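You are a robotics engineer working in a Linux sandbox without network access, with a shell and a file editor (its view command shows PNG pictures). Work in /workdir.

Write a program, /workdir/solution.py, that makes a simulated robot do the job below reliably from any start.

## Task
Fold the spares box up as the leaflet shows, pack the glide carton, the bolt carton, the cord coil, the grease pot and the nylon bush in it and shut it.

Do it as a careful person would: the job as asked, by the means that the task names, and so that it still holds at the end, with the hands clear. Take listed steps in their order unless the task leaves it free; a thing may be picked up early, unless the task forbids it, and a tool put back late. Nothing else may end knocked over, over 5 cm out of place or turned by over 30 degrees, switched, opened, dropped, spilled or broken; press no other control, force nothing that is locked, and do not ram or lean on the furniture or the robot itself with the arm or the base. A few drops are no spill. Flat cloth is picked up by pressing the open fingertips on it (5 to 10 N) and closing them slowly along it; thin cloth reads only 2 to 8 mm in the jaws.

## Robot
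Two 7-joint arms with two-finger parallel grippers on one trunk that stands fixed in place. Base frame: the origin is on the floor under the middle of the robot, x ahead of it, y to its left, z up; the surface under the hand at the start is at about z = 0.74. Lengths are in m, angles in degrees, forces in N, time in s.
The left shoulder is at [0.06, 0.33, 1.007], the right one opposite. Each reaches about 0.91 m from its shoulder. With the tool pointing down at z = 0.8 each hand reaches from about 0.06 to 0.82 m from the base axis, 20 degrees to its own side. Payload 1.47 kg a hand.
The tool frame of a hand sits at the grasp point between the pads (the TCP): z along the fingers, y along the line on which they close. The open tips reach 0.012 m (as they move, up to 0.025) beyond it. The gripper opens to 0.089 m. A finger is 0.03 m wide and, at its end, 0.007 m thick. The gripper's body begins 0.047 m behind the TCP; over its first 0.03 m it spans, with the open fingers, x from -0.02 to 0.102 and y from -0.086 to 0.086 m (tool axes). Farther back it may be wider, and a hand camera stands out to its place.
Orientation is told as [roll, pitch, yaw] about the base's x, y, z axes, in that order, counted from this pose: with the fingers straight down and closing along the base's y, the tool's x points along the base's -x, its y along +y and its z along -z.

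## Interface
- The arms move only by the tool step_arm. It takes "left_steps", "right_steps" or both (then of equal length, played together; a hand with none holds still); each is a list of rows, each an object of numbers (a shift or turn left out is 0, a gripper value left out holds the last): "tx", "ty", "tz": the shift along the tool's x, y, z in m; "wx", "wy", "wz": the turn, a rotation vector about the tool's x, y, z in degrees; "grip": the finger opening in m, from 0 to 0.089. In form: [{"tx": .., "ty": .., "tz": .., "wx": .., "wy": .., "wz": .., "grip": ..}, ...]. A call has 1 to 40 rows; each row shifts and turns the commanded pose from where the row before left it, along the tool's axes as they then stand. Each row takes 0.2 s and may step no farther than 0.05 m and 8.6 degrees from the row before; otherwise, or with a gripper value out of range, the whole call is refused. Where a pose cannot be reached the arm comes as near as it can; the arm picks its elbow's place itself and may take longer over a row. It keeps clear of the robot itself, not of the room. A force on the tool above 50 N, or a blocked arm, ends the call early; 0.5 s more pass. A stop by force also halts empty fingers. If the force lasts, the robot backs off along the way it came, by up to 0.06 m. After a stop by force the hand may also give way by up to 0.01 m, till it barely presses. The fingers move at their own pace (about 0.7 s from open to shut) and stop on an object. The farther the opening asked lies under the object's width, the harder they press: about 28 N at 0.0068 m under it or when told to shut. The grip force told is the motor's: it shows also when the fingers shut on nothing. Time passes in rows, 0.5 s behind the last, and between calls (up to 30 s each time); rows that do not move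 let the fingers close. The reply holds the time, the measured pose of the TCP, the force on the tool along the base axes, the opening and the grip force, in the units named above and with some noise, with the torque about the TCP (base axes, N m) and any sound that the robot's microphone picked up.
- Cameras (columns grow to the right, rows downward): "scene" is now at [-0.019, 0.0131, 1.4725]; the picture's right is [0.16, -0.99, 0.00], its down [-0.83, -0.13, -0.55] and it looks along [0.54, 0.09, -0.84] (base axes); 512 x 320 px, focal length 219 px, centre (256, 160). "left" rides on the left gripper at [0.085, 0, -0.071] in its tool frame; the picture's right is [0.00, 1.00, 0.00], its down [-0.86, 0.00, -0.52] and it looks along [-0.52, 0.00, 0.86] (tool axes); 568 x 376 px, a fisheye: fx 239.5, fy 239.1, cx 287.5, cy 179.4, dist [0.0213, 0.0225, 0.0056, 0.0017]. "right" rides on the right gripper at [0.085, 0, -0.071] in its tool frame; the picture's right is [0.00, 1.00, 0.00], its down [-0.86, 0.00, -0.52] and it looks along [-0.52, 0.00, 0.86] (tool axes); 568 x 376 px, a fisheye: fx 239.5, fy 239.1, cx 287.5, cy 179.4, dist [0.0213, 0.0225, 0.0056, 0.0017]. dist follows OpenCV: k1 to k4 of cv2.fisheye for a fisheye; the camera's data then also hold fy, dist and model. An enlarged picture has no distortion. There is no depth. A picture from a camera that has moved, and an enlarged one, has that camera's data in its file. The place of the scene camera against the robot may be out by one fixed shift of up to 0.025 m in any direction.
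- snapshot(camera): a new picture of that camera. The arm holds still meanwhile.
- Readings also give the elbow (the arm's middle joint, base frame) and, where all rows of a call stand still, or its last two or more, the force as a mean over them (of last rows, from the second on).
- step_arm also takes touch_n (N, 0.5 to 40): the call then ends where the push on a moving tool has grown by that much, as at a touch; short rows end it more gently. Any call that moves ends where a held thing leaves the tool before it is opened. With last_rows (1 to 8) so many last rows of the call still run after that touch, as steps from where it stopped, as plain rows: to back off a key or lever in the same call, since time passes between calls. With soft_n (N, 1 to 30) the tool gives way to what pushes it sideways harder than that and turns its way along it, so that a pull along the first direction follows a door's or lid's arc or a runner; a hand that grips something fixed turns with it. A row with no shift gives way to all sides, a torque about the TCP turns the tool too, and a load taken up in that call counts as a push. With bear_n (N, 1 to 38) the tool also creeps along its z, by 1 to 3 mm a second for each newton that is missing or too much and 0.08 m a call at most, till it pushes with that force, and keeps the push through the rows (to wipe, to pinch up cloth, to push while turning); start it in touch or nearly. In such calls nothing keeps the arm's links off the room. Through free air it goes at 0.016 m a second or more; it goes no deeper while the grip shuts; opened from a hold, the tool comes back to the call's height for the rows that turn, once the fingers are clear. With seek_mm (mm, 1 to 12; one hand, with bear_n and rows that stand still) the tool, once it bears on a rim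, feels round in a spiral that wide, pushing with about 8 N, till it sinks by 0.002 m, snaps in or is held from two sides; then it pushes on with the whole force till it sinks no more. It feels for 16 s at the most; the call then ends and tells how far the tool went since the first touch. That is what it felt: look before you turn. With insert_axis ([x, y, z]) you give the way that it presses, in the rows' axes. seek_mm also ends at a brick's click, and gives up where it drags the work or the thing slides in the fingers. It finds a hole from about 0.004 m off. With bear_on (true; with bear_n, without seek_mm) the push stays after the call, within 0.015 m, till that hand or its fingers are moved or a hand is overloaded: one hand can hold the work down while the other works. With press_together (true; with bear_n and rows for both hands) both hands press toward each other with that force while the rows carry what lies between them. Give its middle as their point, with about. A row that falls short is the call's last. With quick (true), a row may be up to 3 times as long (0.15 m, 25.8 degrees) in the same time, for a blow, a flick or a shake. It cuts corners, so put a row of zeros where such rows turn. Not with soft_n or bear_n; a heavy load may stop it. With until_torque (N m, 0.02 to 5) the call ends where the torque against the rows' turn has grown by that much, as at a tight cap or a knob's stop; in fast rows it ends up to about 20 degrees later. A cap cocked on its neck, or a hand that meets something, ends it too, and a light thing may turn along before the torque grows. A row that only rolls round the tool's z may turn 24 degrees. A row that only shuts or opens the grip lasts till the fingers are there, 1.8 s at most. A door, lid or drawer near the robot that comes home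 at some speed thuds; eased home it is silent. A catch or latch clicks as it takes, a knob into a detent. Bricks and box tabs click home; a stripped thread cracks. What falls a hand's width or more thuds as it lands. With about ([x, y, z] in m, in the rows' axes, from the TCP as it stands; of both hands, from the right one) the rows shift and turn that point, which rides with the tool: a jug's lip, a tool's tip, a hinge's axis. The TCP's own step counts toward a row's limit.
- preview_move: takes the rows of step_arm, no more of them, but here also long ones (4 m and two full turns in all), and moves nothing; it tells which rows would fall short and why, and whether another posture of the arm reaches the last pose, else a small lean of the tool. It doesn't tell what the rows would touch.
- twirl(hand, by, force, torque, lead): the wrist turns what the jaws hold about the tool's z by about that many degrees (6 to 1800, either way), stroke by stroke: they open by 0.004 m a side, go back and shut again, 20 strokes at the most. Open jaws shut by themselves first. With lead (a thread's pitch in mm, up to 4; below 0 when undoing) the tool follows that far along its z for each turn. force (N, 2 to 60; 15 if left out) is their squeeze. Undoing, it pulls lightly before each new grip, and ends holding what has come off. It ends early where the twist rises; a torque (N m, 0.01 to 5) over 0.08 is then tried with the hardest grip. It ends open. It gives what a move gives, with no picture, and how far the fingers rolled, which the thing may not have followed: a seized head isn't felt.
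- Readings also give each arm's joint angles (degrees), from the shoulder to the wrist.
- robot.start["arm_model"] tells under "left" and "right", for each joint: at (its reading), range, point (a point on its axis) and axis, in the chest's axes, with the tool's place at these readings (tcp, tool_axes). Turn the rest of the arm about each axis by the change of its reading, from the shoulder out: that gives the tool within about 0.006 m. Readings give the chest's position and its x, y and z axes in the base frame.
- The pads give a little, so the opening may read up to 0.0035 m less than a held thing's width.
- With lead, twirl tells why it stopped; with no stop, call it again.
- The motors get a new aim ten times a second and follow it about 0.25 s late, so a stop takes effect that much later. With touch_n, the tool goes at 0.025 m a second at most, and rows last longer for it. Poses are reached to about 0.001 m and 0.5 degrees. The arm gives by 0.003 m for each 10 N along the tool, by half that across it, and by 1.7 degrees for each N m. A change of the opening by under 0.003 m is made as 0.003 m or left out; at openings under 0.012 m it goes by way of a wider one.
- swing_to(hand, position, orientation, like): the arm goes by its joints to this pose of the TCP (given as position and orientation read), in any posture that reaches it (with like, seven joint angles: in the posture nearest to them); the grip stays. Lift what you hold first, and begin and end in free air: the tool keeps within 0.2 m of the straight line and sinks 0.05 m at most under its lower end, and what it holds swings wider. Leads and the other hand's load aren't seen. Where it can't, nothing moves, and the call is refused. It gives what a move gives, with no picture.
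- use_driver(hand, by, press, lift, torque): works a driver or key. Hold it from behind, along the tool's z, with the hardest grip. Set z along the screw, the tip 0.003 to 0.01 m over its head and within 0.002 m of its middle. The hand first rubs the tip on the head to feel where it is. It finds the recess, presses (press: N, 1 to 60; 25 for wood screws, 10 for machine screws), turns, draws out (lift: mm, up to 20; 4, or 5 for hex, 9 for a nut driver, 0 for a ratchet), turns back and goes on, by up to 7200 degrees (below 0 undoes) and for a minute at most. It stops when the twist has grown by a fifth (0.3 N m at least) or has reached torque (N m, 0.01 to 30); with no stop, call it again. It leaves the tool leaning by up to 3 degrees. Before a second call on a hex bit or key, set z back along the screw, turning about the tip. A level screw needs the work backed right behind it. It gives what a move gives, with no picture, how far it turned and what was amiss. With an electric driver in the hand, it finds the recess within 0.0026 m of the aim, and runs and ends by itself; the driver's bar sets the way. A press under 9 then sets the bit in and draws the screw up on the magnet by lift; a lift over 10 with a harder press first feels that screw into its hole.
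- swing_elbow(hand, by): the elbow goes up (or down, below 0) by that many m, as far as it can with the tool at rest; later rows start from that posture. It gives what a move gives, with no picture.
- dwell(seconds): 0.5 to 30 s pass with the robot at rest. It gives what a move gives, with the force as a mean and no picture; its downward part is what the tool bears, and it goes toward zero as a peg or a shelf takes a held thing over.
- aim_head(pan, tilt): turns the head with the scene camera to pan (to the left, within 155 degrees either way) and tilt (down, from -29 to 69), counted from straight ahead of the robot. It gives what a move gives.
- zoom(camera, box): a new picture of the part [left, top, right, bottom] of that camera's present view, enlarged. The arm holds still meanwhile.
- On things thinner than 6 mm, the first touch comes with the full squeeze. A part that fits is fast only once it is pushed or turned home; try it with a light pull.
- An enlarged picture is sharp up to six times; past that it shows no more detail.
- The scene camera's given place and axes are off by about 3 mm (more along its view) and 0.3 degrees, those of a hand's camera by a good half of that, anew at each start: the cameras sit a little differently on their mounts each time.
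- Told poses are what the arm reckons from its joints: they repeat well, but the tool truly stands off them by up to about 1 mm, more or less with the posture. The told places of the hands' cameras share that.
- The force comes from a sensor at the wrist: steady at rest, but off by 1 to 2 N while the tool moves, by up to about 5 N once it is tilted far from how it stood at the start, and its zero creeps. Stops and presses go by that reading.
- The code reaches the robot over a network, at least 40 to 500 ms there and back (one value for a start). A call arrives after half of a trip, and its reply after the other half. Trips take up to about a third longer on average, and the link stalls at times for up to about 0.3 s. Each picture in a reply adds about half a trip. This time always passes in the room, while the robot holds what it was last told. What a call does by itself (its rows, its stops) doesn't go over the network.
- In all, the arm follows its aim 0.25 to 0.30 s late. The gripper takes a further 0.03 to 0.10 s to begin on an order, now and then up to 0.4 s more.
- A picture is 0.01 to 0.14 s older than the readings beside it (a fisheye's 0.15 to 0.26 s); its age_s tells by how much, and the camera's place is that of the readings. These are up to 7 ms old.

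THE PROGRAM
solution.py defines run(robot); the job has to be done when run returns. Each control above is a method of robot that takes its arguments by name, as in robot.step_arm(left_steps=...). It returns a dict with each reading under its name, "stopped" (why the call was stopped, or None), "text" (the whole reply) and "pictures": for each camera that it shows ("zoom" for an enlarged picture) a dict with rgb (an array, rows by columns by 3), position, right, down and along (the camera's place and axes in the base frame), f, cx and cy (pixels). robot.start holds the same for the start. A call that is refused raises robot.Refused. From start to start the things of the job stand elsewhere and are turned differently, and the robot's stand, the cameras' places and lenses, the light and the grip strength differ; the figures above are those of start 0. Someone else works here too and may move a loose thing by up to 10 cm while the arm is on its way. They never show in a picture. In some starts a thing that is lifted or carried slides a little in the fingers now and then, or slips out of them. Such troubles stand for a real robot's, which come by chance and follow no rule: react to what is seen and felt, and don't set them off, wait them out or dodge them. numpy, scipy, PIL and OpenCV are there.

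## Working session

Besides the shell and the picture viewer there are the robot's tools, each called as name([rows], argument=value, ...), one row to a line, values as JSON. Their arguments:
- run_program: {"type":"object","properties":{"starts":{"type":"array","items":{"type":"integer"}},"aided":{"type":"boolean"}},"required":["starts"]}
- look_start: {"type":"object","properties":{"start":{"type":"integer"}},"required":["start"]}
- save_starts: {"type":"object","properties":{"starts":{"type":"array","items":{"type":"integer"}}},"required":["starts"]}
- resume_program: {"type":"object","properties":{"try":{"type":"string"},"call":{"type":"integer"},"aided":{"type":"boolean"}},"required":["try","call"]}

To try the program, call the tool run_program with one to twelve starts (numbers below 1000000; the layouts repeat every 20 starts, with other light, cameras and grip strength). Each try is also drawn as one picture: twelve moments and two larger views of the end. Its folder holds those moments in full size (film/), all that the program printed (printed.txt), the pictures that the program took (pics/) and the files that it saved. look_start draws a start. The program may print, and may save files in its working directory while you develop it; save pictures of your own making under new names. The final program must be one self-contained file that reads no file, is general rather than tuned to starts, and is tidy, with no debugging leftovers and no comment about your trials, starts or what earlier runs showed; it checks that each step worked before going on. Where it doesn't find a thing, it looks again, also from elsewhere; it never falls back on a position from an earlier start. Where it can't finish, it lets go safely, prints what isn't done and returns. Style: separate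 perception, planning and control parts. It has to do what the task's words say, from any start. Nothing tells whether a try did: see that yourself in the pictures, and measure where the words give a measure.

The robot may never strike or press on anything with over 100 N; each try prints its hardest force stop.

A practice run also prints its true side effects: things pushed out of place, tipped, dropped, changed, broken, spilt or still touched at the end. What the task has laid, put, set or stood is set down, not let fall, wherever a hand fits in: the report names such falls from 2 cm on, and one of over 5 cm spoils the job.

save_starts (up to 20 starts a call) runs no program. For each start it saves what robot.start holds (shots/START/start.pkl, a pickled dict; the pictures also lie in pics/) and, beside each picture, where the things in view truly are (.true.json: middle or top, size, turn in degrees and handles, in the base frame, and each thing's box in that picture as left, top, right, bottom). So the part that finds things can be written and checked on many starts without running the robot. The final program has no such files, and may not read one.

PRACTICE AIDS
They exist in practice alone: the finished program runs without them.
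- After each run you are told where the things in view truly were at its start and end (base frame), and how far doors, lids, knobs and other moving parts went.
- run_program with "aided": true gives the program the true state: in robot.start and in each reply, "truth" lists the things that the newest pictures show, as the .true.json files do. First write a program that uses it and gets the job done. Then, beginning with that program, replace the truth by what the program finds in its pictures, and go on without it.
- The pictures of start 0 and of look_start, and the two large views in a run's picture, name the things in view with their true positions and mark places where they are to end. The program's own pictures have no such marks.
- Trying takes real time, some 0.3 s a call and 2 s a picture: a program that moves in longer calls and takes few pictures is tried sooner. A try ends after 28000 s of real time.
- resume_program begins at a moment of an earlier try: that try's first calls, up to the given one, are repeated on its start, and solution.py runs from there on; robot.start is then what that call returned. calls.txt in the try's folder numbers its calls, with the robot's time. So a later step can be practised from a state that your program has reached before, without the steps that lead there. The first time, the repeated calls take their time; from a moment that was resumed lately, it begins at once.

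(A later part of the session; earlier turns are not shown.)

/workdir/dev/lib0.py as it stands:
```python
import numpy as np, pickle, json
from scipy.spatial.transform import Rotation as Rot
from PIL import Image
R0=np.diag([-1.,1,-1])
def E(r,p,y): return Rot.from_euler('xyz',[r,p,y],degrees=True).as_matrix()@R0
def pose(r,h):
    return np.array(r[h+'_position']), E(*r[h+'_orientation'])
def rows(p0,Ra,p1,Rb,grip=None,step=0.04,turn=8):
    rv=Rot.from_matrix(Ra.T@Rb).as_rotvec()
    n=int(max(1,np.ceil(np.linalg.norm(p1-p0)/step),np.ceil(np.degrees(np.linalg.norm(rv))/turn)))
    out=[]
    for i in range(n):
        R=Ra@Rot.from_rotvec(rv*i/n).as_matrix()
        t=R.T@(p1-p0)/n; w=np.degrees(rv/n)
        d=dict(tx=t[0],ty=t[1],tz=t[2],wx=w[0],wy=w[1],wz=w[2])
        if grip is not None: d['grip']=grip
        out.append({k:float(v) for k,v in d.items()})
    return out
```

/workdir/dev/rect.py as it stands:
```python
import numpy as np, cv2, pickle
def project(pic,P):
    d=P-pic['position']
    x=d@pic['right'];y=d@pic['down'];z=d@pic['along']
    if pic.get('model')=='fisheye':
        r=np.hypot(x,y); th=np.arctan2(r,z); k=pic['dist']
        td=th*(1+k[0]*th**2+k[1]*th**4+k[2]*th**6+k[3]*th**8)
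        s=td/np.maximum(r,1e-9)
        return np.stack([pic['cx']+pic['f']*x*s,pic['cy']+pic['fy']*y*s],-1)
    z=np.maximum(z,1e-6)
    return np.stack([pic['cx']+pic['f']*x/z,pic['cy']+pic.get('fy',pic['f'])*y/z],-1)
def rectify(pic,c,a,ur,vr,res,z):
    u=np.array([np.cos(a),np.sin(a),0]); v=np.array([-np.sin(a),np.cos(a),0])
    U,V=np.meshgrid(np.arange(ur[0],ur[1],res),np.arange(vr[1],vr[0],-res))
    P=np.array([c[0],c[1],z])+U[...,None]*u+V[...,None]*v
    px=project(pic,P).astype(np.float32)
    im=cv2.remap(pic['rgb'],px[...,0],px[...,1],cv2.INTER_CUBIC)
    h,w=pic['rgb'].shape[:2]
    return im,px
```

View /workdir/pics/fing.png

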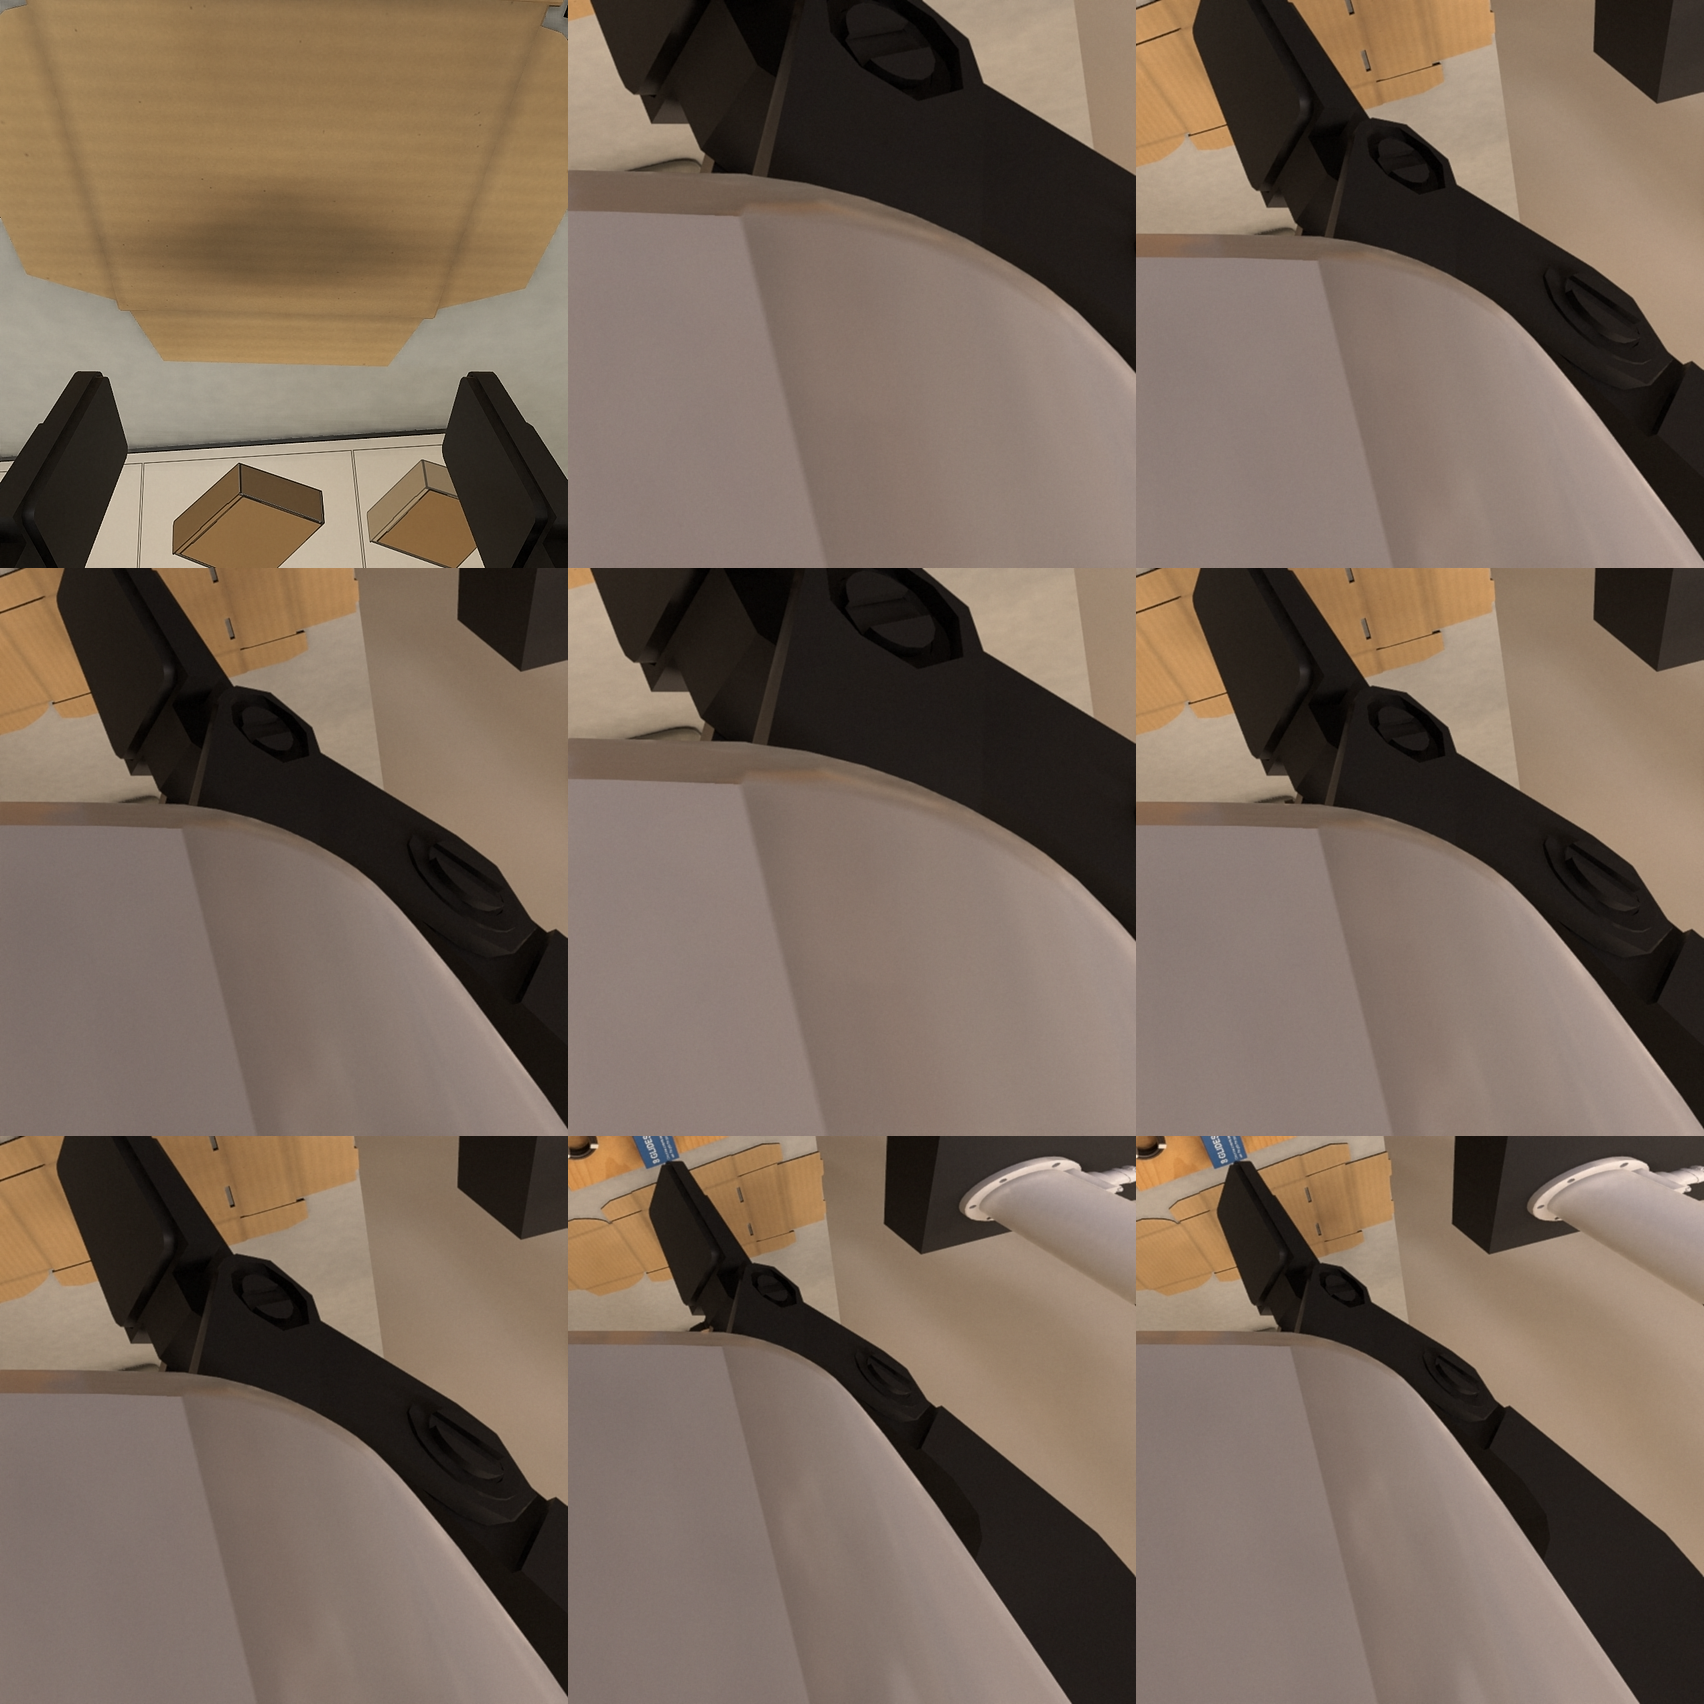

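```bash
cd /workdir; cat > dev/kin.py <<'EOF'
import numpy as np
from scipy.spatial.transform import Rotation as Rot
def axis_turn(a,t):
    K=np.array([[0,-a[2],a[1]],[a[2],0,-a[0]],[-a[1],a[0],0]])
    return np.eye(3)+np.sin(t)*K+(1-np.cos(t))*K@K
def rotvec(R):
    v=np.array([R[2,1]-R[1,2],R[0,2]-R[2,0],R[1,0]-R[0,1]])/2
    s=np.linalg.norm(v); c=(np.trace(R)-1)/2
    if c<-0.99: return Rot.from_matrix(R).as_rotvec()
    return v*(np.arctan2(s,c)/s if s>1e-9 else 1)
class Kin:
    def __init__(s,start,h):
        m=start['arm_model'][h]; c=np.array(start['chest position']); A=np.array(start['chest axes']).T
        s.q0=np.radians(m['at']); s.lo,s.hi=np.radians(m['range']).T
        s.pt=c+np.array(m['point'])@A.T; s.ax=np.array(m['axis'])@A.T; s.ax/=np.linalg.norm(s.ax,axis=1)[:,None]
        s.p=c+A@m['tcp']; s.R=Rot.from_matrix(A@np.array(m['tool_axes']).T).as_matrix()
        s.sign=1 if h=='left' else -1
    def fk(s,q):
        R=np.eye(3); t=np.zeros(3); P=np.zeros((7,3)); Ax=np.zeros((7,3))
        for i in range(7):
            P[i]=R@s.pt[i]+t; Ax[i]=R@s.ax[i]
            Ri=axis_turn(s.ax[i],q[i]-s.q0[i])
            t=t+R@(s.pt[i]-Ri@s.pt[i]); R=R@Ri
        return R@s.p+t,R@s.R,P,Ax
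    def ik(s,p,R,q,iters=40,centre=0.0):
        q=q.copy()
        for k in range(iters):
            pp,RR,P,Ax=s.fk(q)
            e=np.r_[p-pp,0.3*rotvec(R@RR.T)]
            if np.linalg.norm(e)<1e-4 and (centre==0 or k>iters-8): return q,True
            J=np.vstack([np.cross(Ax,pp-P).T,0.3*Ax.T])
            Ji=J.T@np.linalg.inv(J@J.T+1e-4*np.eye(6))
            d=Ji@e
            if centre and k<iters-8:
                x=(2*q-s.lo-s.hi)/(s.hi-s.lo)
                d-=(np.eye(7)-Ji@J)@(centre*x**5)
            q=np.clip(q+d*min(1,0.4/np.abs(d).max()),s.lo,s.hi)
        return q,np.linalg.norm(e)<1e-3
EOF
python3 - <<'EOF'
import sys; sys.path.insert(0,'/workdir/dev')
from kin import *; from lib0 import *
np.set_printoptions(precision=3,suppress=True,linewidth=150)
for i in (0,3,4,5,9):
    st=pickle.load(open(f'/workdir/shots/{i}/start.pkl','rb'))
    print(st['left_joint angles'],st['right_joint angles'],st['left_position'],st['right_position'],st['left_orientation'],st['chest position'])
st=pickle.load(open(f'/workdir/shots/0/start.pkl','rb'))
for h in ('left','right'):
    K=Kin(st,h); p,R,P,A=K.fk(np.zeros(7)); print(p,R,P,A,sep='\n')
K=Kin(st,'left'); print(K.fk(np.radians([122.4, -20.7, -103.0, 128.0, -82.2, 27.8, -98.3]))[:1])
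EOF
```

```text
[36.6, -8.2, -17.3, 123.9, -2.8, 64.1, -159.4] [114.3, -41.4, -89.2, 100.8, -41.9, 82.4, -147.8] [0.468, 0.1946, 0.9771] [0.5733, -0.3034, 0.9929] [0.0, 0.0, 0.0] [-0.0, 0.0, 1.0071]
[39.6, -14.3, -14.1, 120.9, -3.7, 73.0, -153.0] [-59.4, 37.9, 83.4, 99.6, -38.5, 78.2, -148.7] [0.4324, 0.1658, 1.0307] [0.5861, -0.2832, 0.9778] [0.0, 0.0, 0.0] [0.0, 0.0001, 1.0069]
[39.0, -16.3, -14.8, 124.5, -4.3, 71.4, -153.8] [82.2, -25.4, -51.2, 125.6, -20.6, 72.1, -139.6] [0.4263, 0.1794, 1.0191] [0.4281, -0.1759, 1.0028] [0.0, 0.1, 0.0] [0.0, -0.0, 1.0071]
[39.2, -15.7, -14.6, 123.0, -3.9, 72.3, -153.5] [82.8, -27.9, -48.3, 117.4, -20.6, 82.5, -139.1] [0.4281, 0.1748, 1.0253] [0.4253, -0.1825, 1.0631] [-0.1, 0.1, 0.2] [0.0, 0.0001, 1.0071]
[53.4, -23.6, -27.4, 118.1, -10.7, 83.2, -150.8] [54.6, -10.2, -25.3, 116.6, -4.6, 72.8, -149.0] [0.4131, 0.2089, 1.0826] [0.4429, -0.1325, 1.0288] [0.0, 0.0, 0.0] [-0.0001, -0.0, 1.0069]
[-0.041  0.33   1.889]
[[-1.  0.  0.]
 [-0. -1. -0.]
 [ 0. -0.  1.]]
[[ 0.06   0.33   1.007]
 [ 0.06   0.33   1.007]
 [ 0.06   0.33   1.3  ]
 [ 0.113  0.33   1.3  ]
 [ 0.035  0.33   1.643]
 [ 0.035  0.33   1.643]
 [-0.041  0.33   1.74 ]]
[[ 0.  0. -1.]
 [ 0.  1.  0.]
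 [ 0. -0. -1.]
 [-0.  1. -0.]
 [ 0. -0. -1.]
 [-0.  1. -0.]
 [-0.  0. -1.]]
[-0.041 -0.33   1.889]
[[-1. -0. -0.]
 [ 0. -1.  0.]
 [-0.  0.  1.]]
[[ 0.06  -0.33   1.007]
 [ 0.06  -0.33   1.007]
 [ 0.06  -0.33   1.3  ]
 [ 0.113 -0.33   1.3  ]
 [ 0.035 -0.33   1.643]
 [ 0.035 -0.33   1.643]
 [-0.041 -0.33   1.739]]
[[ 0.  0.  1.]
 [-0.  1.  0.]
 [-0.  0.  1.]
 [ 0.  1. -0.]
 [-0.  0.  1.]
 [ 0.  1. -0.]
 [-0.  0.  1.]]
(array([0.6  , 0.172, 0.929]),)
```

```bash
cd /workdir; cat > dev/lib1.py <<'EOF'
def best_posture(K,p,R,near=None,n=24,seed=0):
    rng=np.random.default_rng(seed); best=None
    for k in range(n):
        q=np.radians([70,-30,-50,115,-20,70,0])+rng.normal(0,1,7)*np.radians([40,15,40,10,40,20,100])
        q,ok=K.ik(p,R,np.clip(q,K.lo,K.hi),centre=0.3)
        if not ok: continue
        P=K.fk(q)[2]
        margin=np.minimum(q-K.lo,K.hi-q).min()
        sc=min(margin,0.7)+1.5*min(P[3][2]-1.0,0.22)+1.0*min(P[3][1]*K.sign-0.33,0.1)
        if best is None or sc>best[0]: best=(sc,q)
    return None if best is None else best[1]
def rpy(R): return [float(x) for x in Rot.from_matrix(R@R0).as_euler('xyz',degrees=True)]
class Bot:
    def __init__(s,robot):
        s.robot=robot; s.r=robot.start; s.T={}; s.pics=[]; s.note(s.r)
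        s.K={h:Kin(robot.start,h) for h in ('left','right')} if 'arm_model' in robot.start else None
    def note(s,r):
        for t in r.get('truth',[]) or []: s.T[t['name']]=t
    def pose(s,h): return pose(s.r,h)
    def step(s,**kw):
        s.r=s.robot.step_arm(**kw); s.note(s.r)
        return s.r
    def go(s,h,p,R=None,grip=None,step=0.04,rest=0,**kw):
        p0,Ra=s.pose(h)
        if R is None: R=Ra
        rw=rows(p0,Ra,np.array(p),R,grip,step)+[{}]*rest
        while rw:
            s.step(**{h+'_steps':rw[:40]},**kw); rw=rw[40:]
            if s.r['stopped']: break
        p1,R1=s.pose(h)
        if s.r['stopped'] or np.linalg.norm(p1-p)>0.004: print('  !',h,np.round((p1-p)*1000,1),str(s.r['stopped'])[:150])
    def swing(s,h,p,R):
        q=best_posture(s.K[h],np.array(p),R)
        s.r=s.robot.swing_to(hand=h,position=[float(x) for x in p],orientation=rpy(R),like=[float(x) for x in np.degrees(q)])
        print('swing',h,np.round(np.degrees(q)),s.r[h+'_joint angles'],s.r['stopped'])
    def zoom_at(s,cam,P,half,tag=''):
        if cam=='scene': pic=s.scene
        else:
            p,R=s.pose(cam)
            pic=dict(position=p+R@[0.085,0,-0.071],right=R@[0,1,0],down=R@[-0.856,0,-0.517],along=R@[-0.517,0,0.856],f=239.5,fy=239.5,cx=287.5,cy=179.4,model='fisheye',dist=[0.0213,0.0225,0.0056,0.0017])
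        W,H=(512,320) if cam=='scene' else (568,376)
        cx,cy=project(pic,np.array(P,float)); hx=half*1.6 if cam=='scene' else half
        box=[int(max(0,cx-hx)),int(max(0,cy-half)),int(min(W,cx+hx)),int(min(H,cy+half))]
        z=s.robot.zoom(camera=cam,box=box); s.note(z)
        s.pics.append((tag,z['pictures']['zoom'],{k:v for k,v in s.r.items() if k.startswith(('left','right'))}))
        return z['pictures']['zoom']
EOF
cat > dev/e.py <<'EOF'
def run(robot):
    b=Bot(robot)
    b.go('left',[0.5,0.3,0.95],E(0,0,0))
    Rl=Rot.from_euler('z',90,degrees=True).as_matrix()@E(0,-59,0)
    cam=np.array([0.5,-0.2,0.93])
    b.swing('right',cam-Rl@np.array([0.085,0,-0.071]),Rl)
    for yaw in (0,90):
        for g in (0.0,0.04,0.089):
            b.go('left',[0.5,0.08,0.91],E(0,0,yaw),g,rest=3)
            b.zoom_at('right',[0.5,0.08,0.925],42 if g==0 else 75,f'y{yaw}g{g}')
    b.go('left',[0.5,0.15,0.84],E(0,0,90),0)
    b.zoom_at('right',[0.5,0.15,0.94],120,f'wide')
    b.go('left',[0.5,0.15,0.84],E(0,0,0),0)
    b.zoom_at('right',[0.5,0.15,0.94],120,f'wide2')
    pickle.dump(b.pics,open('geo.pkl','wb'))
    # table touch
    b.go('left',[0.45,0.40,0.80],E(0,0,0),0)
    b.go('left',[0.45,0.40,0.772],E(0,0,0),0)
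    b.go('left',[0.45,0.40,0.755],step=0.002,touch_n=3)
    def show(): print(b.r['left_position'],b.r['left_force'],b.r['left_orientation'])
    show()
    for k in range(4):
        b.step(left_steps=[{'tz':0.001},{},{}]); show()
    for k in range(2):
        b.step(left_steps=[{},{},{}]); show()
    b.step(left_steps=[{'tz':-0.002},{},{}]); show()
    b.step(left_steps=[{'tz':-0.02},{},{}]); show()
    for g in (0.02,0.04,0.06,0.089):
        b.go('left',[0.45,0.40,0.772],E(0,0,0),g,rest=3)
        b.go('left',[0.45,0.40,0.745],step=0.001,touch_n=2); show()
        b.step(left_steps=[{'tz':-0.02}])
    print(b.r['text'][:300])
EOF
cat > dev/mk.sh <<'EOF'
cd /workdir; cat dev/lib0.py dev/kin.py dev/rect.py dev/lib1.py dev/e.py > solution.py
EOF
sh dev/mk.sh
```

```text
(no output)
```

run_program(starts=[3], aided=true)

```text
start 3: the program ran to its end; ended at 71 s after 41 calls; force stops 0; side effects: none; picture: runs/006_start3/film.png
truly, at the start (base frame, m): spares box middle [0.476, 0.17, 0.741], turned -92.0 degrees; glide carton middle [0.482, -0.054, 0.759], turned -95.0 degrees; spares box inside top [0.478, 0.17, 0.743], turned -92.0 degrees; bolt carton middle [0.474, -0.147, 0.759], turned -95.0 degrees; cord coil middle [0.562, -0.106, 0.758], turned -95.0 degrees; grease pot middle [0.397, -0.047, 0.759], turned -95.0 degrees; nylon bush middle [0.389, -0.136, 0.759], turned -95.0 degrees; spares box front wall middle [0.378, 0.174, 0.741], turned to -0.0 degrees (shut 90.0, open 0.0); spares box wall top middle [0.351, 0.175, 0.741], turned to -0.0 degrees (shut 90.0, open 0.0); spares box inner wall middle [0.324, 0.175, 0.741], turned to 0.0 degrees (shut 90.0, open 0.0); spares box right side middle [0.472, 0.06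, 0.741], turned to 0.0 degrees (shut 90.0, open 0.0); spares box right front ear middle [0.373, 0.063, 0.741], turned to -0.0 degrees (shut 90.0, open 0.0); spares box left side middle [0.48, 0.281, 0.741], turned to 0.0 degrees (shut 90.0, open 0.0); spares board middle [0.478, -0.099, 0.744], turned -95.0 degrees; spares box left front ear middle [0.38, 0.284, 0.741], turned to -0.0 degrees (shut 90.0, open 0.0); orange t-shirt middle [0.757, -0.479, 0.784], its own corners (two of the hem, then the upper outer ends) [[0.764, -0.573, 0.743], [0.738, -0.468, 0.742], [0.883, -0.559, 0.752], [0.697, -0.547, 0.741]], the middle of its top edge [0.788, -0.369, 0.744], 12% lying open
truly, at the end (base frame, m): spares box middle [0.476, 0.17, 0.741], turned -92.0 degrees; glide carton middle [0.482, -0.054, 0.759], turned -95.0 degrees; spares box inside top [0.478, 0.17, 0.743], turned -92.0 degrees; bolt carton middle [0.474, -0.147, 0.759], turned -95.0 degrees; cord coil middle [0.562, -0.106, 0.758], turned -95.0 degrees; grease pot middle [0.397, -0.047, 0.759], turned -95.0 degrees; nylon bush middle [0.389, -0.136, 0.759], turned -95.0 degrees; spares box left side middle [0.48, 0.281, 0.741], turned to 0.0 degrees (shut 90.0, open 0.0); spares box left front ear middle [0.38, 0.284, 0.741], turned to -0.0 degrees (shut 90.0, open 0.0); spares box left back ear middle [0.578, 0.277, 0.741], turned to 0.0 degrees (shut 90.0, open 0.0); spares board middle [0.478, -0.099, 0.744], turned -95.0 degrees; spares box front wall middle [0.378, 0.174, 0.741], turned to -0.0 degrees (shut 90.0, open 0.0); spares box wall top middle [0.351, 0.175, 0.741], turned to -0.0 degrees (shut 90.0, open 0.0); spares box inner wall middle [0.324, 0.175, 0.741], turned to 0.0 degrees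 (shut 90.0, open 0.0); spares box left lid wing middle [0.674, 0.264, 0.741], turned to 0.0 degrees (shut 90.0, open 0.0); spares box back wall middle [0.574, 0.167, 0.741], turned to -0.0 degrees (shut 90.0, open 0.0)
truly, parts that move: spares box front wall turns from 90 (shut) to 0 (open) degrees: -0 at the start, -0 to -0 on the way, -0 at the end; spares box wall top turns from 90 (shut) to 0 (open) degrees: -0 at the start, -0 to -0 on the way, -0 at the end; spares box inner wall turns from 90 (shut) to 0 (open) degrees: 0 at the start, 0 to 0 on the way, 0 at the end; spares box right side turns from 90 (shut) to 0 (open) degrees: 0 at the start, 0 to 0 on the way, 0 at the end; spares box right front ear turns from 90 (shut) to 0 (open) degrees: -0 at the start, -0 to -0 on the way, -0 at the end; spares box left side turns from 90 (shut) to 0 (open) degrees: 0 at the start, 0 to 0 on the way, 0 at the end; spares box left front ear turns from 90 (shut) to 0 (open) degrees: -0 at the start, -0 to -0 on the way, -0 at the end; spares box left back ear turns from 90 (shut) to 0 (open) degrees: 0 at the start, 0 to 0 on the way, 0 at the end
swing right [107. -28. -92. 130.  45.  44.  69.] [107.1, -28.2, -92.1, 130.2, 44.8, 43.9, 69.2] None
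  ! left [0.3 0.3 9.4] stopped in row 6 (left hand): the force on the tool changed by as much as was asked; the commanded pose now lies on the row's line, as far along as th
[0.4503, 0.4003, 0.7644] [-0.1, -0.2, 0.3] [0.0, 0.0, 0.2]
[0.4499, 0.4003, 0.7643] [1.4, -0.1, 2.8] [0.0, -0.1, 0.2]
[0.4499, 0.4003, 0.7643] [-1.5, -0.1, 7.0] [0.0, 0.0, 0.2]
[0.4499, 0.4003, 0.7643] [-2.9, -0.4, 10.0] [0.0, 0.0, 0.2]
[0.4499, 0.4003, 0.7642] [-4.3, -0.5, 13.2] [0.1, 0.0, 0.2]
[0.4499, 0.4003, 0.7642] [-4.2, -0.4, 13.3] [0.1, 0.0, 0.2]
[0.4499, 0.4003, 0.7642] [-4.1, -0.4, 13.2] [0.1, 0.0, 0.2]
[0.4499, 0.4003, 0.7643] [-1.6, -0.2, 7.0] [0.0, 0.0, 0.2]
[0.4496, 0.4002, 0.782] [0.0, 0.0, -0.1] [0.0, 0.0, 0.2]
  ! left [-0.2  0.3 19.8] stopped in row 10 (left hand): the force on the tool changed by as much as was asked; the commanded pose now lies on the row's line, as far along as t
[0.4498, 0.4003, 0.7648] [-0.2, -0.2, 0.8] [0.0, 0.0, -0.3]
  ! left [-0.2  0.1 18.7] stopped in row 10 (left hand): the force on the tool changed by as much as was asked; the commanded pose now lies on the row's line, as far along as t
[0.4498, 0.4001, 0.7637] [0.2, -0.4, 0.2] [-0.1, 0.1, 0.2]
  ! left [-0.2 -0.4 16. ] stopped in row 13 (left hand): the force on the tool changed by as much as was asked; the commanded pose now lies on the row's line, as far along as t
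[0.4498, 0.3996, 0.761] [-0.1, -0.5, 0.3] [0.0, 0.1, -0.3]
  ! left [-0.2  0.4  7.2] stopped in row 22 (left hand): the force on the tool changed by as much as was asked; the commanded pose now lies on the row's line, as far along as t
[0.4498, 0.4004, 0.7522] [0.1, -0.3, 0.0] [0.0, 0.1, 0.2]
clock: 70.8
left_position: [0.4494, 0.4005, 0.7719]
left_orientation: [0.0, 0.0, 0.2]
left_force: [-0.1, 0.2, -0.2]
left_torque: [-0.01, -0.01, 0.01]
left_grip_width: 0.0888
left_gripper_force: 0.1
left_joint angles: [-78.8, 22.5, 64.9, 142.3, -38.3, 33.9, -162.2]
left_elbow: [0.1321, 0.451, 1.2691]
```

```bash
cd /workdir; python3 - <<'EOF'
import sys; sys.path.insert(0,'/workdir/dev')
from rect import *; from lib0 import *
from PIL import Image, ImageDraw
pics=pickle.load(open('/workdir/runs/006_start3/geo.pkl','rb'))
def view(k,ax,rng,res,off=0):
    tag,pic,r=pics[k]; p,R=pose(r,'left')
    A,Z=np.meshgrid(np.arange(rng[0],rng[1],res),np.arange(rng[2],rng[3],res))
    other=1-ax; sgn=np.sign((pic['position']-p)@R[:,other])
    P=p+A[...,None]*R[:,ax]+Z[...,None]*R[:,2]+sgn*off*R[:,other]
    px=project(pic,P).astype(np.float32)
    im=cv2.remap(pic['rgb'],px[...,0],px[...,1],cv2.INTER_CUBIC)
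    im=(255*(im/255.)**0.55).astype(np.uint8)
    im=Image.fromarray(im); d=ImageDraw.Draw(im)
    st=10 if res<0.0004 else 20
    for a in range(-200,200,st):
        x=(a/1000-rng[0])/res; d.line([x,0,x,8],fill='red'); d.text((x+1,8),str(a),fill='red')
    for a in range(-300,200,st):
        y=(a/1000-rng[2])/res; d.line([0,y,8,y],fill='red'); d.text((9,y),str(a),fill='red')
    return im
out=Image.new('RGB',(1650,1150))
out.paste(view(0,0,(-.04,.04,-.05,.032),0.00016,0.005),(0,0))
out.paste(view(3,1,(-.04,.04,-.05,.032),0.00016,0.015),(510,0))
out.paste(view(5,1,(-.095,.095,-.11,.03),0.00031,0.015),(1020,0))
out.paste(view(7,0,(-.1,.14,-.25,.03),0.00045,0.0),(0,520))
out.paste(view(6,1,(-.11,.11,-.25,.03),0.00045,0.015),(540,520))
out.paste(view(4,1,(-.095,.095,-.11,.03),0.00031,0.015),(1035,520))
out.save('pics/fing.png')
EOF
```

```text
(no output)
```

View /workdir/pics/fing.png

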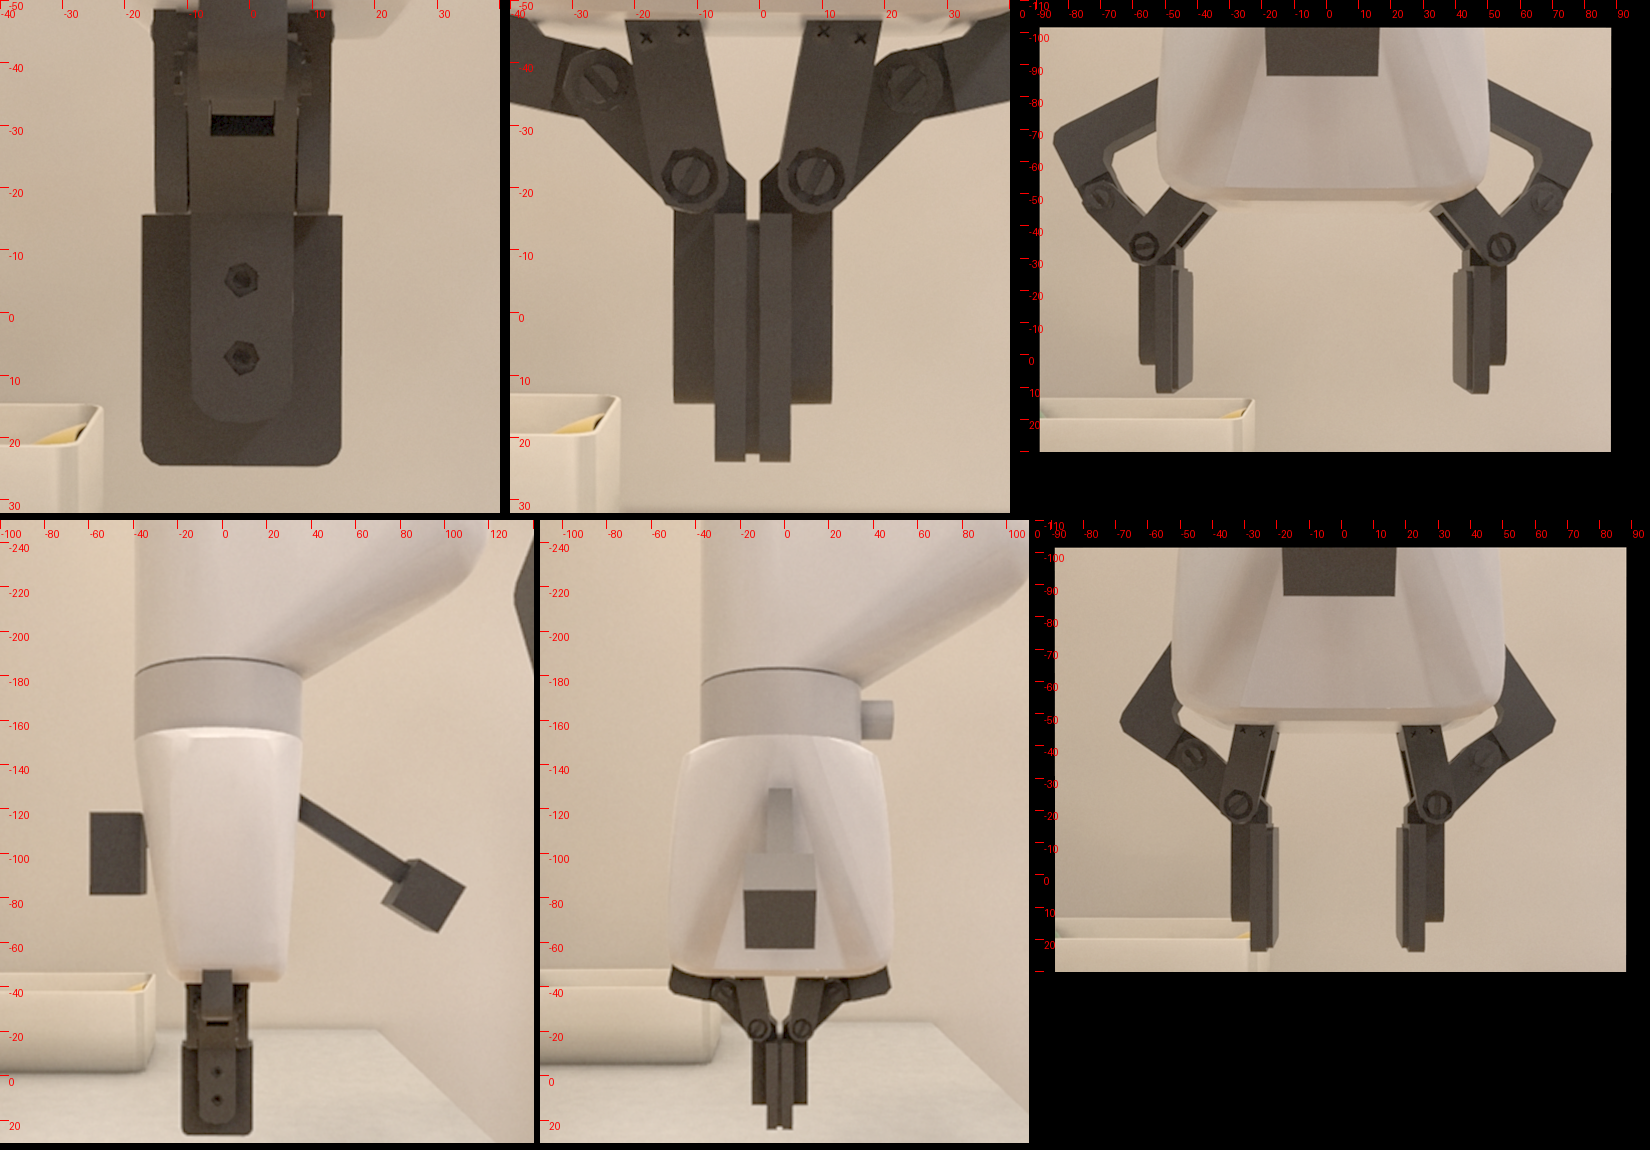

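```bash
cd /workdir
cat > dev/lib1.py <<'EOF'
np.set_printoptions(precision=1,suppress=True,linewidth=160)
def best_posture(K,p,R,near=None,n=24,seed=0):
    rng=np.random.default_rng(seed); best=None
    for k in range(n):
        q=np.radians([70,-30,-50,115,-20,70,0])+rng.normal(0,1,7)*np.radians([40,15,40,10,40,20,100])
        q,ok=K.ik(p,R,np.clip(q,K.lo,K.hi),centre=0.3)
        if not ok: continue
        P=K.fk(q)[2]
        margin=np.minimum(q-K.lo,K.hi-q).min()
        sc=min(margin,0.7)+1.5*min(P[3][2]-1.0,0.22)+1.0*min(P[3][1]*K.sign-0.33,0.1)
        if best is None or sc>best[0]: best=(sc,q)
    return None if best is None else best[1]
def rpy(R): return [float(x) for x in Rot.from_matrix(R@R0).as_euler('xyz',degrees=True)]
def Rx(a): return Rot.from_euler('x',a,degrees=True).as_matrix()
def Ry(a): return Rot.from_euler('y',a,degrees=True).as_matrix()
def Rz(a): return Rot.from_euler('z',a,degrees=True).as_matrix()
def tool(yaw,lu=0,lv=0):
    """yaw about z; top leans lu degrees toward +u, lv toward +v"""
    return Rx(-lv)@Ry(lu)@Rz(yaw)@R0
def ext(g): return float(np.interp(g,[0,10,20,30,40,50,60,75,89],[24.3,24.7,24.7,24.4,23.7,22.6,21,17.3,12.2]))
sind=lambda a:np.sin(np.radians(a)); cosd=lambda a:np.cos(np.radians(a))
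SHORT={'left side':'LS','right side':'RS','left front ear':'LFE','right front ear':'RFE','left back ear':'LBE','right back ear':'RBE','front wall':'FW','wall top':'WT','inner wall':'IW','back wall':'BW','lid':'LID','left lid wing':'LW','right lid wing':'RW','lid flap':'FL'}
class Bot:
    def __init__(s,robot):
        s.robot=robot; s.r=robot.start; s.T={}; s.pics=[]; s.note(s.r)
        s.K={h:Kin(robot.start if 'arm_model' in robot.start else MODEL,h) for h in ('left','right')}
        s.cmd={h:pose(s.r,h) for h in ('left','right')}
        s.g={h:s.r[h+'_grip_width']*1000 for h in ('left','right')}
        s.scene=None
    def note(s,r):
        for t in r.get('truth',[]) or []: s.T[t['name']]=t
    def look(s):
        z=s.robot.snapshot(camera='scene'); s.note(z); s.scene=z['pictures']['scene']
    def frame(s):
        b=s.T['spares box']; c=np.array(b['centre']); a=b['yaw']+90
        s.o=np.array([c[0],c[1],0.74]); s.A=Rz(a)
    def pose(s,h): return pose(s.r,h)
    def local(s,h,cmd=False):
        p,R=s.cmd[h] if cmd else s.pose(h); R=s.A.T@R
        return s.A.T@(p-s.o)*1000+R[:,2]*ext(s.g[h]),R
    def W(s,p): return s.o+s.A@np.array(p)/1000
    def world(s,p,R,g): return s.W(np.array(p,float)-R[:,2]*ext(g)),s.A@R
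    def show(s,tag='',hands=('left','right')):
        b=s.T['spares box']; d=s.A.T@(np.array(b['centre'])-s.o)*1000
        out=f"{tag}:"
        for h in hands: out+=f" {h[0].upper()}{s.local(h)[0]} F{s.A.T@s.r[h+'_force']}"
        out+=f" box{d}y{b['yaw']}t{b['tilt']} "+' '.join(f"{v}{s.T['spares box '+k]['now']:.0f}" for k,v in SHORT.items() if 'spares box '+k in s.T and abs(s.T['spares box '+k]['now'])>0.6)
        print(out)
    def rows(s,h,way,step,turn):
        """way: list of (tip, R, grip) in box frame"""
        p,R=s.cmd[h]; out=[]; poses=[]
        for w in way:
            tip=w[0]; Rl=w[1] if len(w)>1 and w[1] is not None else s.A.T@R
            g=w[2] if len(w)>2 else None
            if g is not None: s.g[h]=g
            p1,R1=s.world(tip,Rl,s.g[h])
            out+=rows(p,R,p1,R1,None if g is None else g/1000,step/1000,turn); p,R=p1,R1
        s.cmd[h]=(p,R)
        return out
    def move(s,left=None,right=None,step=40,turn=8,rest=0,**kw):
        rw={h:s.rows(h,w,step,turn) for h,w in (('left',left),('right',right)) if w}
        n=max(map(len,rw.values()))+rest
        for h in rw: rw[h]=rw[h]+[{}]*(n-len(rw[h]))
        for i in range(0,n,40):
            s.r=s.robot.step_arm(**{h+'_steps':w[i:i+40] for h,w in rw.items()},**kw); s.note(s.r)
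            if s.r['stopped']: break
        extra=[l for l in s.r['text'].split('\n') if not l.startswith(('clock','left_','right_','chest','head','left joints','right joints'))]
        if extra and 'touch_n' not in kw: print('  #',' '.join(extra)[:260])
        for h in rw:
            p1,R1=s.pose(h); e=(p1-s.cmd[h][0])*1000
            ea=np.degrees(np.linalg.norm(rotvec(R1@s.cmd[h][1].T)))
            if s.r['stopped'] or np.linalg.norm(e)>2+np.linalg.norm(s.r[h+'_force'])/2.5 or ea>5:
                if 'touch_n' not in kw: print('  !',h,s.A.T@e,round(ea,1))
                s.cmd[h]=(p1,R1)
    def by(s,h,d,**kw):
        p,R=s.local(h,True); s.move(**{h:[(p+d,R)]},**kw)
    def swing(s,h,tip,R):
        p,R=s.world(tip,R,s.g[h])
        q=best_posture(s.K[h],np.array(p),R)
        s.r=s.robot.swing_to(hand=h,position=[float(x) for x in p],orientation=rpy(R),like=[float(x) for x in np.degrees(q)])
        s.cmd[h]=s.pose(h)
        print('swing',h,np.round(np.degrees(q)),s.r['stopped'])
    def zoom_at(s,cam,P,half,tag=''):
        if cam=='scene':
            if s.scene is None: s.look()
            pic=s.scene
        else:
            p,R=s.pose(cam)
            pic=dict(position=p+R@[0.085,0,-0.071],right=R@[0,1,0],down=R@[-0.856,0,-0.517],along=R@[-0.517,0,0.856],f=239.5,fy=239.5,cx=287.5,cy=179.4,model='fisheye',dist=[0.0213,0.0225,0.0056,0.0017])
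        W,H=(512,320) if cam=='scene' else (568,376)
        cx,cy=project(pic,s.W(P)); hx=half*1.6 if cam=='scene' else half
        box=[int(max(0,cx-hx)),int(max(0,cy-half)),int(min(W,cx+hx)),int(min(H,cy+half))]
        z=s.robot.zoom(camera=cam,box=box); s.note(z)
        s.pics.append((tag,z['pictures']['zoom'],{k:v for k,v in s.r.items() if k.startswith(('left','right'))}))
        return z['pictures']['zoom']
EOF
python3 - <<'EOF'
import pickle
st=pickle.load(open('/workdir/shots/0/start.pkl','rb'))
open('/workdir/dev/model.py','w').write('MODEL='+repr({k:st[k] for k in ('arm_model','chest position','chest axes')})+'\n')
EOF
cat > dev/mk.sh <<'EOF'
cd /workdir; cat dev/lib0.py dev/model.py dev/kin.py dev/rect.py dev/lib1.py dev/e.py > solution.py
EOF
cat > dev/e.py <<'EOF'
def run(robot):
    b=Bot(robot); b.frame()
    RL=tool(0); RR=tool(0,0,-20)
    b.move(left=[((0,142,100),RL,0)],right=[((0,-50,100),RR,0)])
    b.move(left=[((0,144,8),RL,0)],right=[((0,-50,12),RR,0)])
    b.by('right',[0,0,-15],step=1.5,touch_n=3); b.by('right',[0,0,-3.5],rest=2)
    b.by('left',[0,0,-12],step=1.5,touch_n=2); b.show('table',['left']); b.by('left',[0,0,0.3])
    b.by('left',[0,-8,0],step=0.5,touch_n=2); b.show('edge')
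    p0=b.local('left')[0]
    b.by('left',[0,-0.8,0],rest=2); b.show('push')
    for th in (3,6,10,15,20,30,45):
        b.move(left=[(p0+[0,-0.8-47.5*(1-cosd(th)),47.5*sind(th)],RL)],step=2,rest=2); b.show(th,['left'])
    b.zoom_at('scene',(0,50,0),45)
    b.by('left',[0,20,0],step=5,rest=2); b.show('released',['left'])
    b.look(); b.show('looked',['left'])
EOF
sh dev/mk.sh
```

```text
(no output)
```

run_program(starts=[3], aided=true)

```text
start 3: the program ran to its end; ended at 34 s after 19 calls; force stops 0; side effects: spares box is still touched; picture: runs/007_start3/film.png
truly, at the start (base frame, m): spares box middle [0.476, 0.17, 0.741], turned -92.0 degrees; glide carton middle [0.482, -0.054, 0.759], turned -95.0 degrees; spares box inside top [0.478, 0.17, 0.743], turned -92.0 degrees; bolt carton middle [0.474, -0.147, 0.759], turned -95.0 degrees; cord coil middle [0.562, -0.106, 0.758], turned -95.0 degrees; grease pot middle [0.397, -0.047, 0.759], turned -95.0 degrees; nylon bush middle [0.389, -0.136, 0.759], turned -95.0 degrees; spares box front wall middle [0.378, 0.174, 0.741], turned to -0.0 degrees (shut 90.0, open 0.0); spares box wall top middle [0.351, 0.175, 0.741], turned to -0.0 degrees (shut 90.0, open 0.0); spares box inner wall middle [0.324, 0.175, 0.741], turned to 0.0 degrees (shut 90.0, open 0.0); spares box right side middle [0.472, 0.06, 0.741], turned to 0.0 degrees (shut 90.0, open 0.0); spares box right front ear middle [0.373, 0.063, 0.741], turned to -0.0 degrees (shut 90.0, open 0.0); spares box left side middle [0.48, 0.281, 0.741], turned to 0.0 degrees (shut 90.0, open 0.0); spares board middle [0.478, -0.099, 0.744], turned -95.0 degrees; spares box left front ear middle [0.38, 0.284, 0.741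], turned to -0.0 degrees (shut 90.0, open 0.0); orange t-shirt middle [0.757, -0.479, 0.784], its own corners (two of the hem, then the upper outer ends) [[0.764, -0.573, 0.743], [0.738, -0.468, 0.742], [0.883, -0.559, 0.752], [0.697, -0.547, 0.741]], the middle of its top edge [0.788, -0.369, 0.744], 12% lying open
truly, at the end (base frame, m): spares box middle [0.477, 0.169, 0.741], turned -92.0 degrees; glide carton middle [0.482, -0.054, 0.759], turned -95.0 degrees; spares box inside top [0.478, 0.169, 0.743], turned -92.0 degrees; bolt carton middle [0.474, -0.147, 0.759], turned -95.0 degrees; cord coil middle [0.562, -0.106, 0.758], turned -95.0 degrees; grease pot middle [0.397, -0.047, 0.759], turned -95.0 degrees; nylon bush middle [0.389, -0.136, 0.759], turned -95.0 degrees; spares box right side middle [0.473, 0.058, 0.742], turned to 0.0 degrees (shut 90.0, open 0.0); spares box left side middle [0.48, 0.279, 0.741], turned to -0.0 degrees (shut 90.0, open 0.0); spares box right back ear middle [0.571, 0.055, 0.742], turned to 0.0 degrees (shut 90.0, open 0.0); spares box right front ear middle [0.373, 0.061, 0.742], turned to -0.0 degrees (shut 90.0, open 0.0); spares box front wall middle [0.378, 0.172, 0.741], turned to 0.0 degrees (shut 90.0, open 0.0); spares box back wall middle [0.575, 0.165, 0.741], turned to 0.0 degrees (shut 90.0, open 0.0); spares box left back ear middle [0.578, 0.276, 0.742], turned to 0.0 degrees (shut 90.0, open 0.0); spares box left front ear middle [0.38, 0.282, 0.742], turned to 0.0 degrees (shut 90.0, open 0.0); spares box wall top middle [0.351, 0.173, 0.741], turned to -0.0 degrees (shut 90.0, open 0.0)
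truly, parts that move: spares box front wall turns from 90 (shut) to 0 (open) degrees: -0 at the start, -0 to -0 on the way, 0 at the end; spares box wall top turns from 90 (shut) to 0 (open) degrees: -0 at the start, -0 to -0 on the way, -0 at the end; spares box inner wall turns from 90 (shut) to 0 (open) degrees: 0 at the start, 0 to 0 on the way, 0 at the end; spares box right side turns from 90 (shut) to 0 (open) degrees: 0 at the start, 0 to 0 on the way, 0 at the end; spares box right front ear turns from 90 (shut) to 0 (open) degrees: -0 at the start, -0 to -0 on the way, -0 at the end; spares box left side turns from 90 (shut) to 0 (open) degrees: 0 at the start, 0 to 0 on the way, -0 at the end; spares box left front ear turns from 90 (shut) to 0 (open) degrees: -0 at the start, -0 to -0 on the way, 0 at the end; spares box left back ear turns from 90 (shut) to 0 (open) degrees: 0 at the start, 0 to 0 on the way, 0 at the end
table: L[ -0.2 143.7   0.4] F[ 0.  -0.1  0.3] box[-0.  1.  1.]y-92.0t0 
edge: L[ -0.1 140.5   0.5] F[-0.1 -0.1  0. ] R[  0.1 -50.3   4.6] F[-0.3  0.3  0.9] box[ 1. -1.  2.]y-92.0t0 
push: L[ -0.  139.9   0.6] F[-0.4 -0.1  0.1] R[  0.1 -50.3   4.6] F[-0.6 -0.   0.5] box[ 1. -1.  2.]y-92.0t0 
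3: L[  0.2 140.2   2.8] F[0.1 0.2 0.1] box[ 1. -1.  1.]y-92.0t0 
6: L[  0.2 140.2   5.2] F[-0.1  0.2 -0.1] box[ 1. -1.  1.]y-92.0t0 
10: L[  0.3 138.9   8.5] F[ 0.1  0.2 -0.1] box[ 1. -1.  1.]y-92.0t0 
15: L[  0.4 138.2  12. ] F[ 0.3  0.  -0.1] box[ 1. -1.  1.]y-92.0t0 
20: L[  0.3 136.8  16.7] F[ 0.  -0.3 -0.1] box[ 1. -1.  1.]y-92.0t0 
30: L[  0.5 133.4  23.5] F[ 0.1  0.  -0.1] box[ 1. -1.  1.]y-92.0t0 
45: L[  0.6 126.2  33.5] F[ 0.1  0.2 -0.2] box[ 1. -1.  1.]y-92.0t0 
released: L[  0.4 146.1  33.2] F[ 0.  -0.1 -0.2] box[ 1. -1.  1.]y-92.0t0 
looked: L[  0.4 146.1  33.2] F[ 0.  -0.1 -0.2] box[ 1. -1.  1.]y-92.0t0
```

```bash
cd /workdir; cat > dev/e.py <<'EOF'
def run(robot):
    b=Bot(robot); b.frame()
    RL=tool(0); RR=tool(0,0,-20)
    b.move(left=[((0,142,100),RL,0)],right=[((0,-50,100),RR,0)])
    b.move(left=[((0,144,8),RL,0)],right=[((0,-50,12),RR,0)])
    b.by('right',[0,0,-15],step=1.5,touch_n=3); b.by('right',[0,0,-3.5],rest=2); b.show('pressed')
    b.by('left',[0,0,-2]); b.show('left moved')
    b.move(right=[b.local('right',True)],rest=5,bear_n=14,bear_on=True); b.show('bear')
    b.by('left',[0,0,-12],step=1.5,touch_n=2); b.show('table'); b.by('left',[0,0,0.3])
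    b.by('left',[0,-8,0],step=0.5,touch_n=2); b.show('edge')
    p0=b.local('left')[0]
    b.by('left',[0,-0.8,0],rest=2); b.show('push')
    for th in (3,6,10,15,20,30,45):
        b.move(left=[(p0+[0,-0.8-47.5*(1-cosd(th)),47.5*sind(th)],RL)],step=2,rest=2); b.show(th,['left'])
    b.by('left',[0,20,0],step=5,rest=2); b.show('released',['left'])
EOF
sh dev/mk.sh
```

```text
(no output)
```

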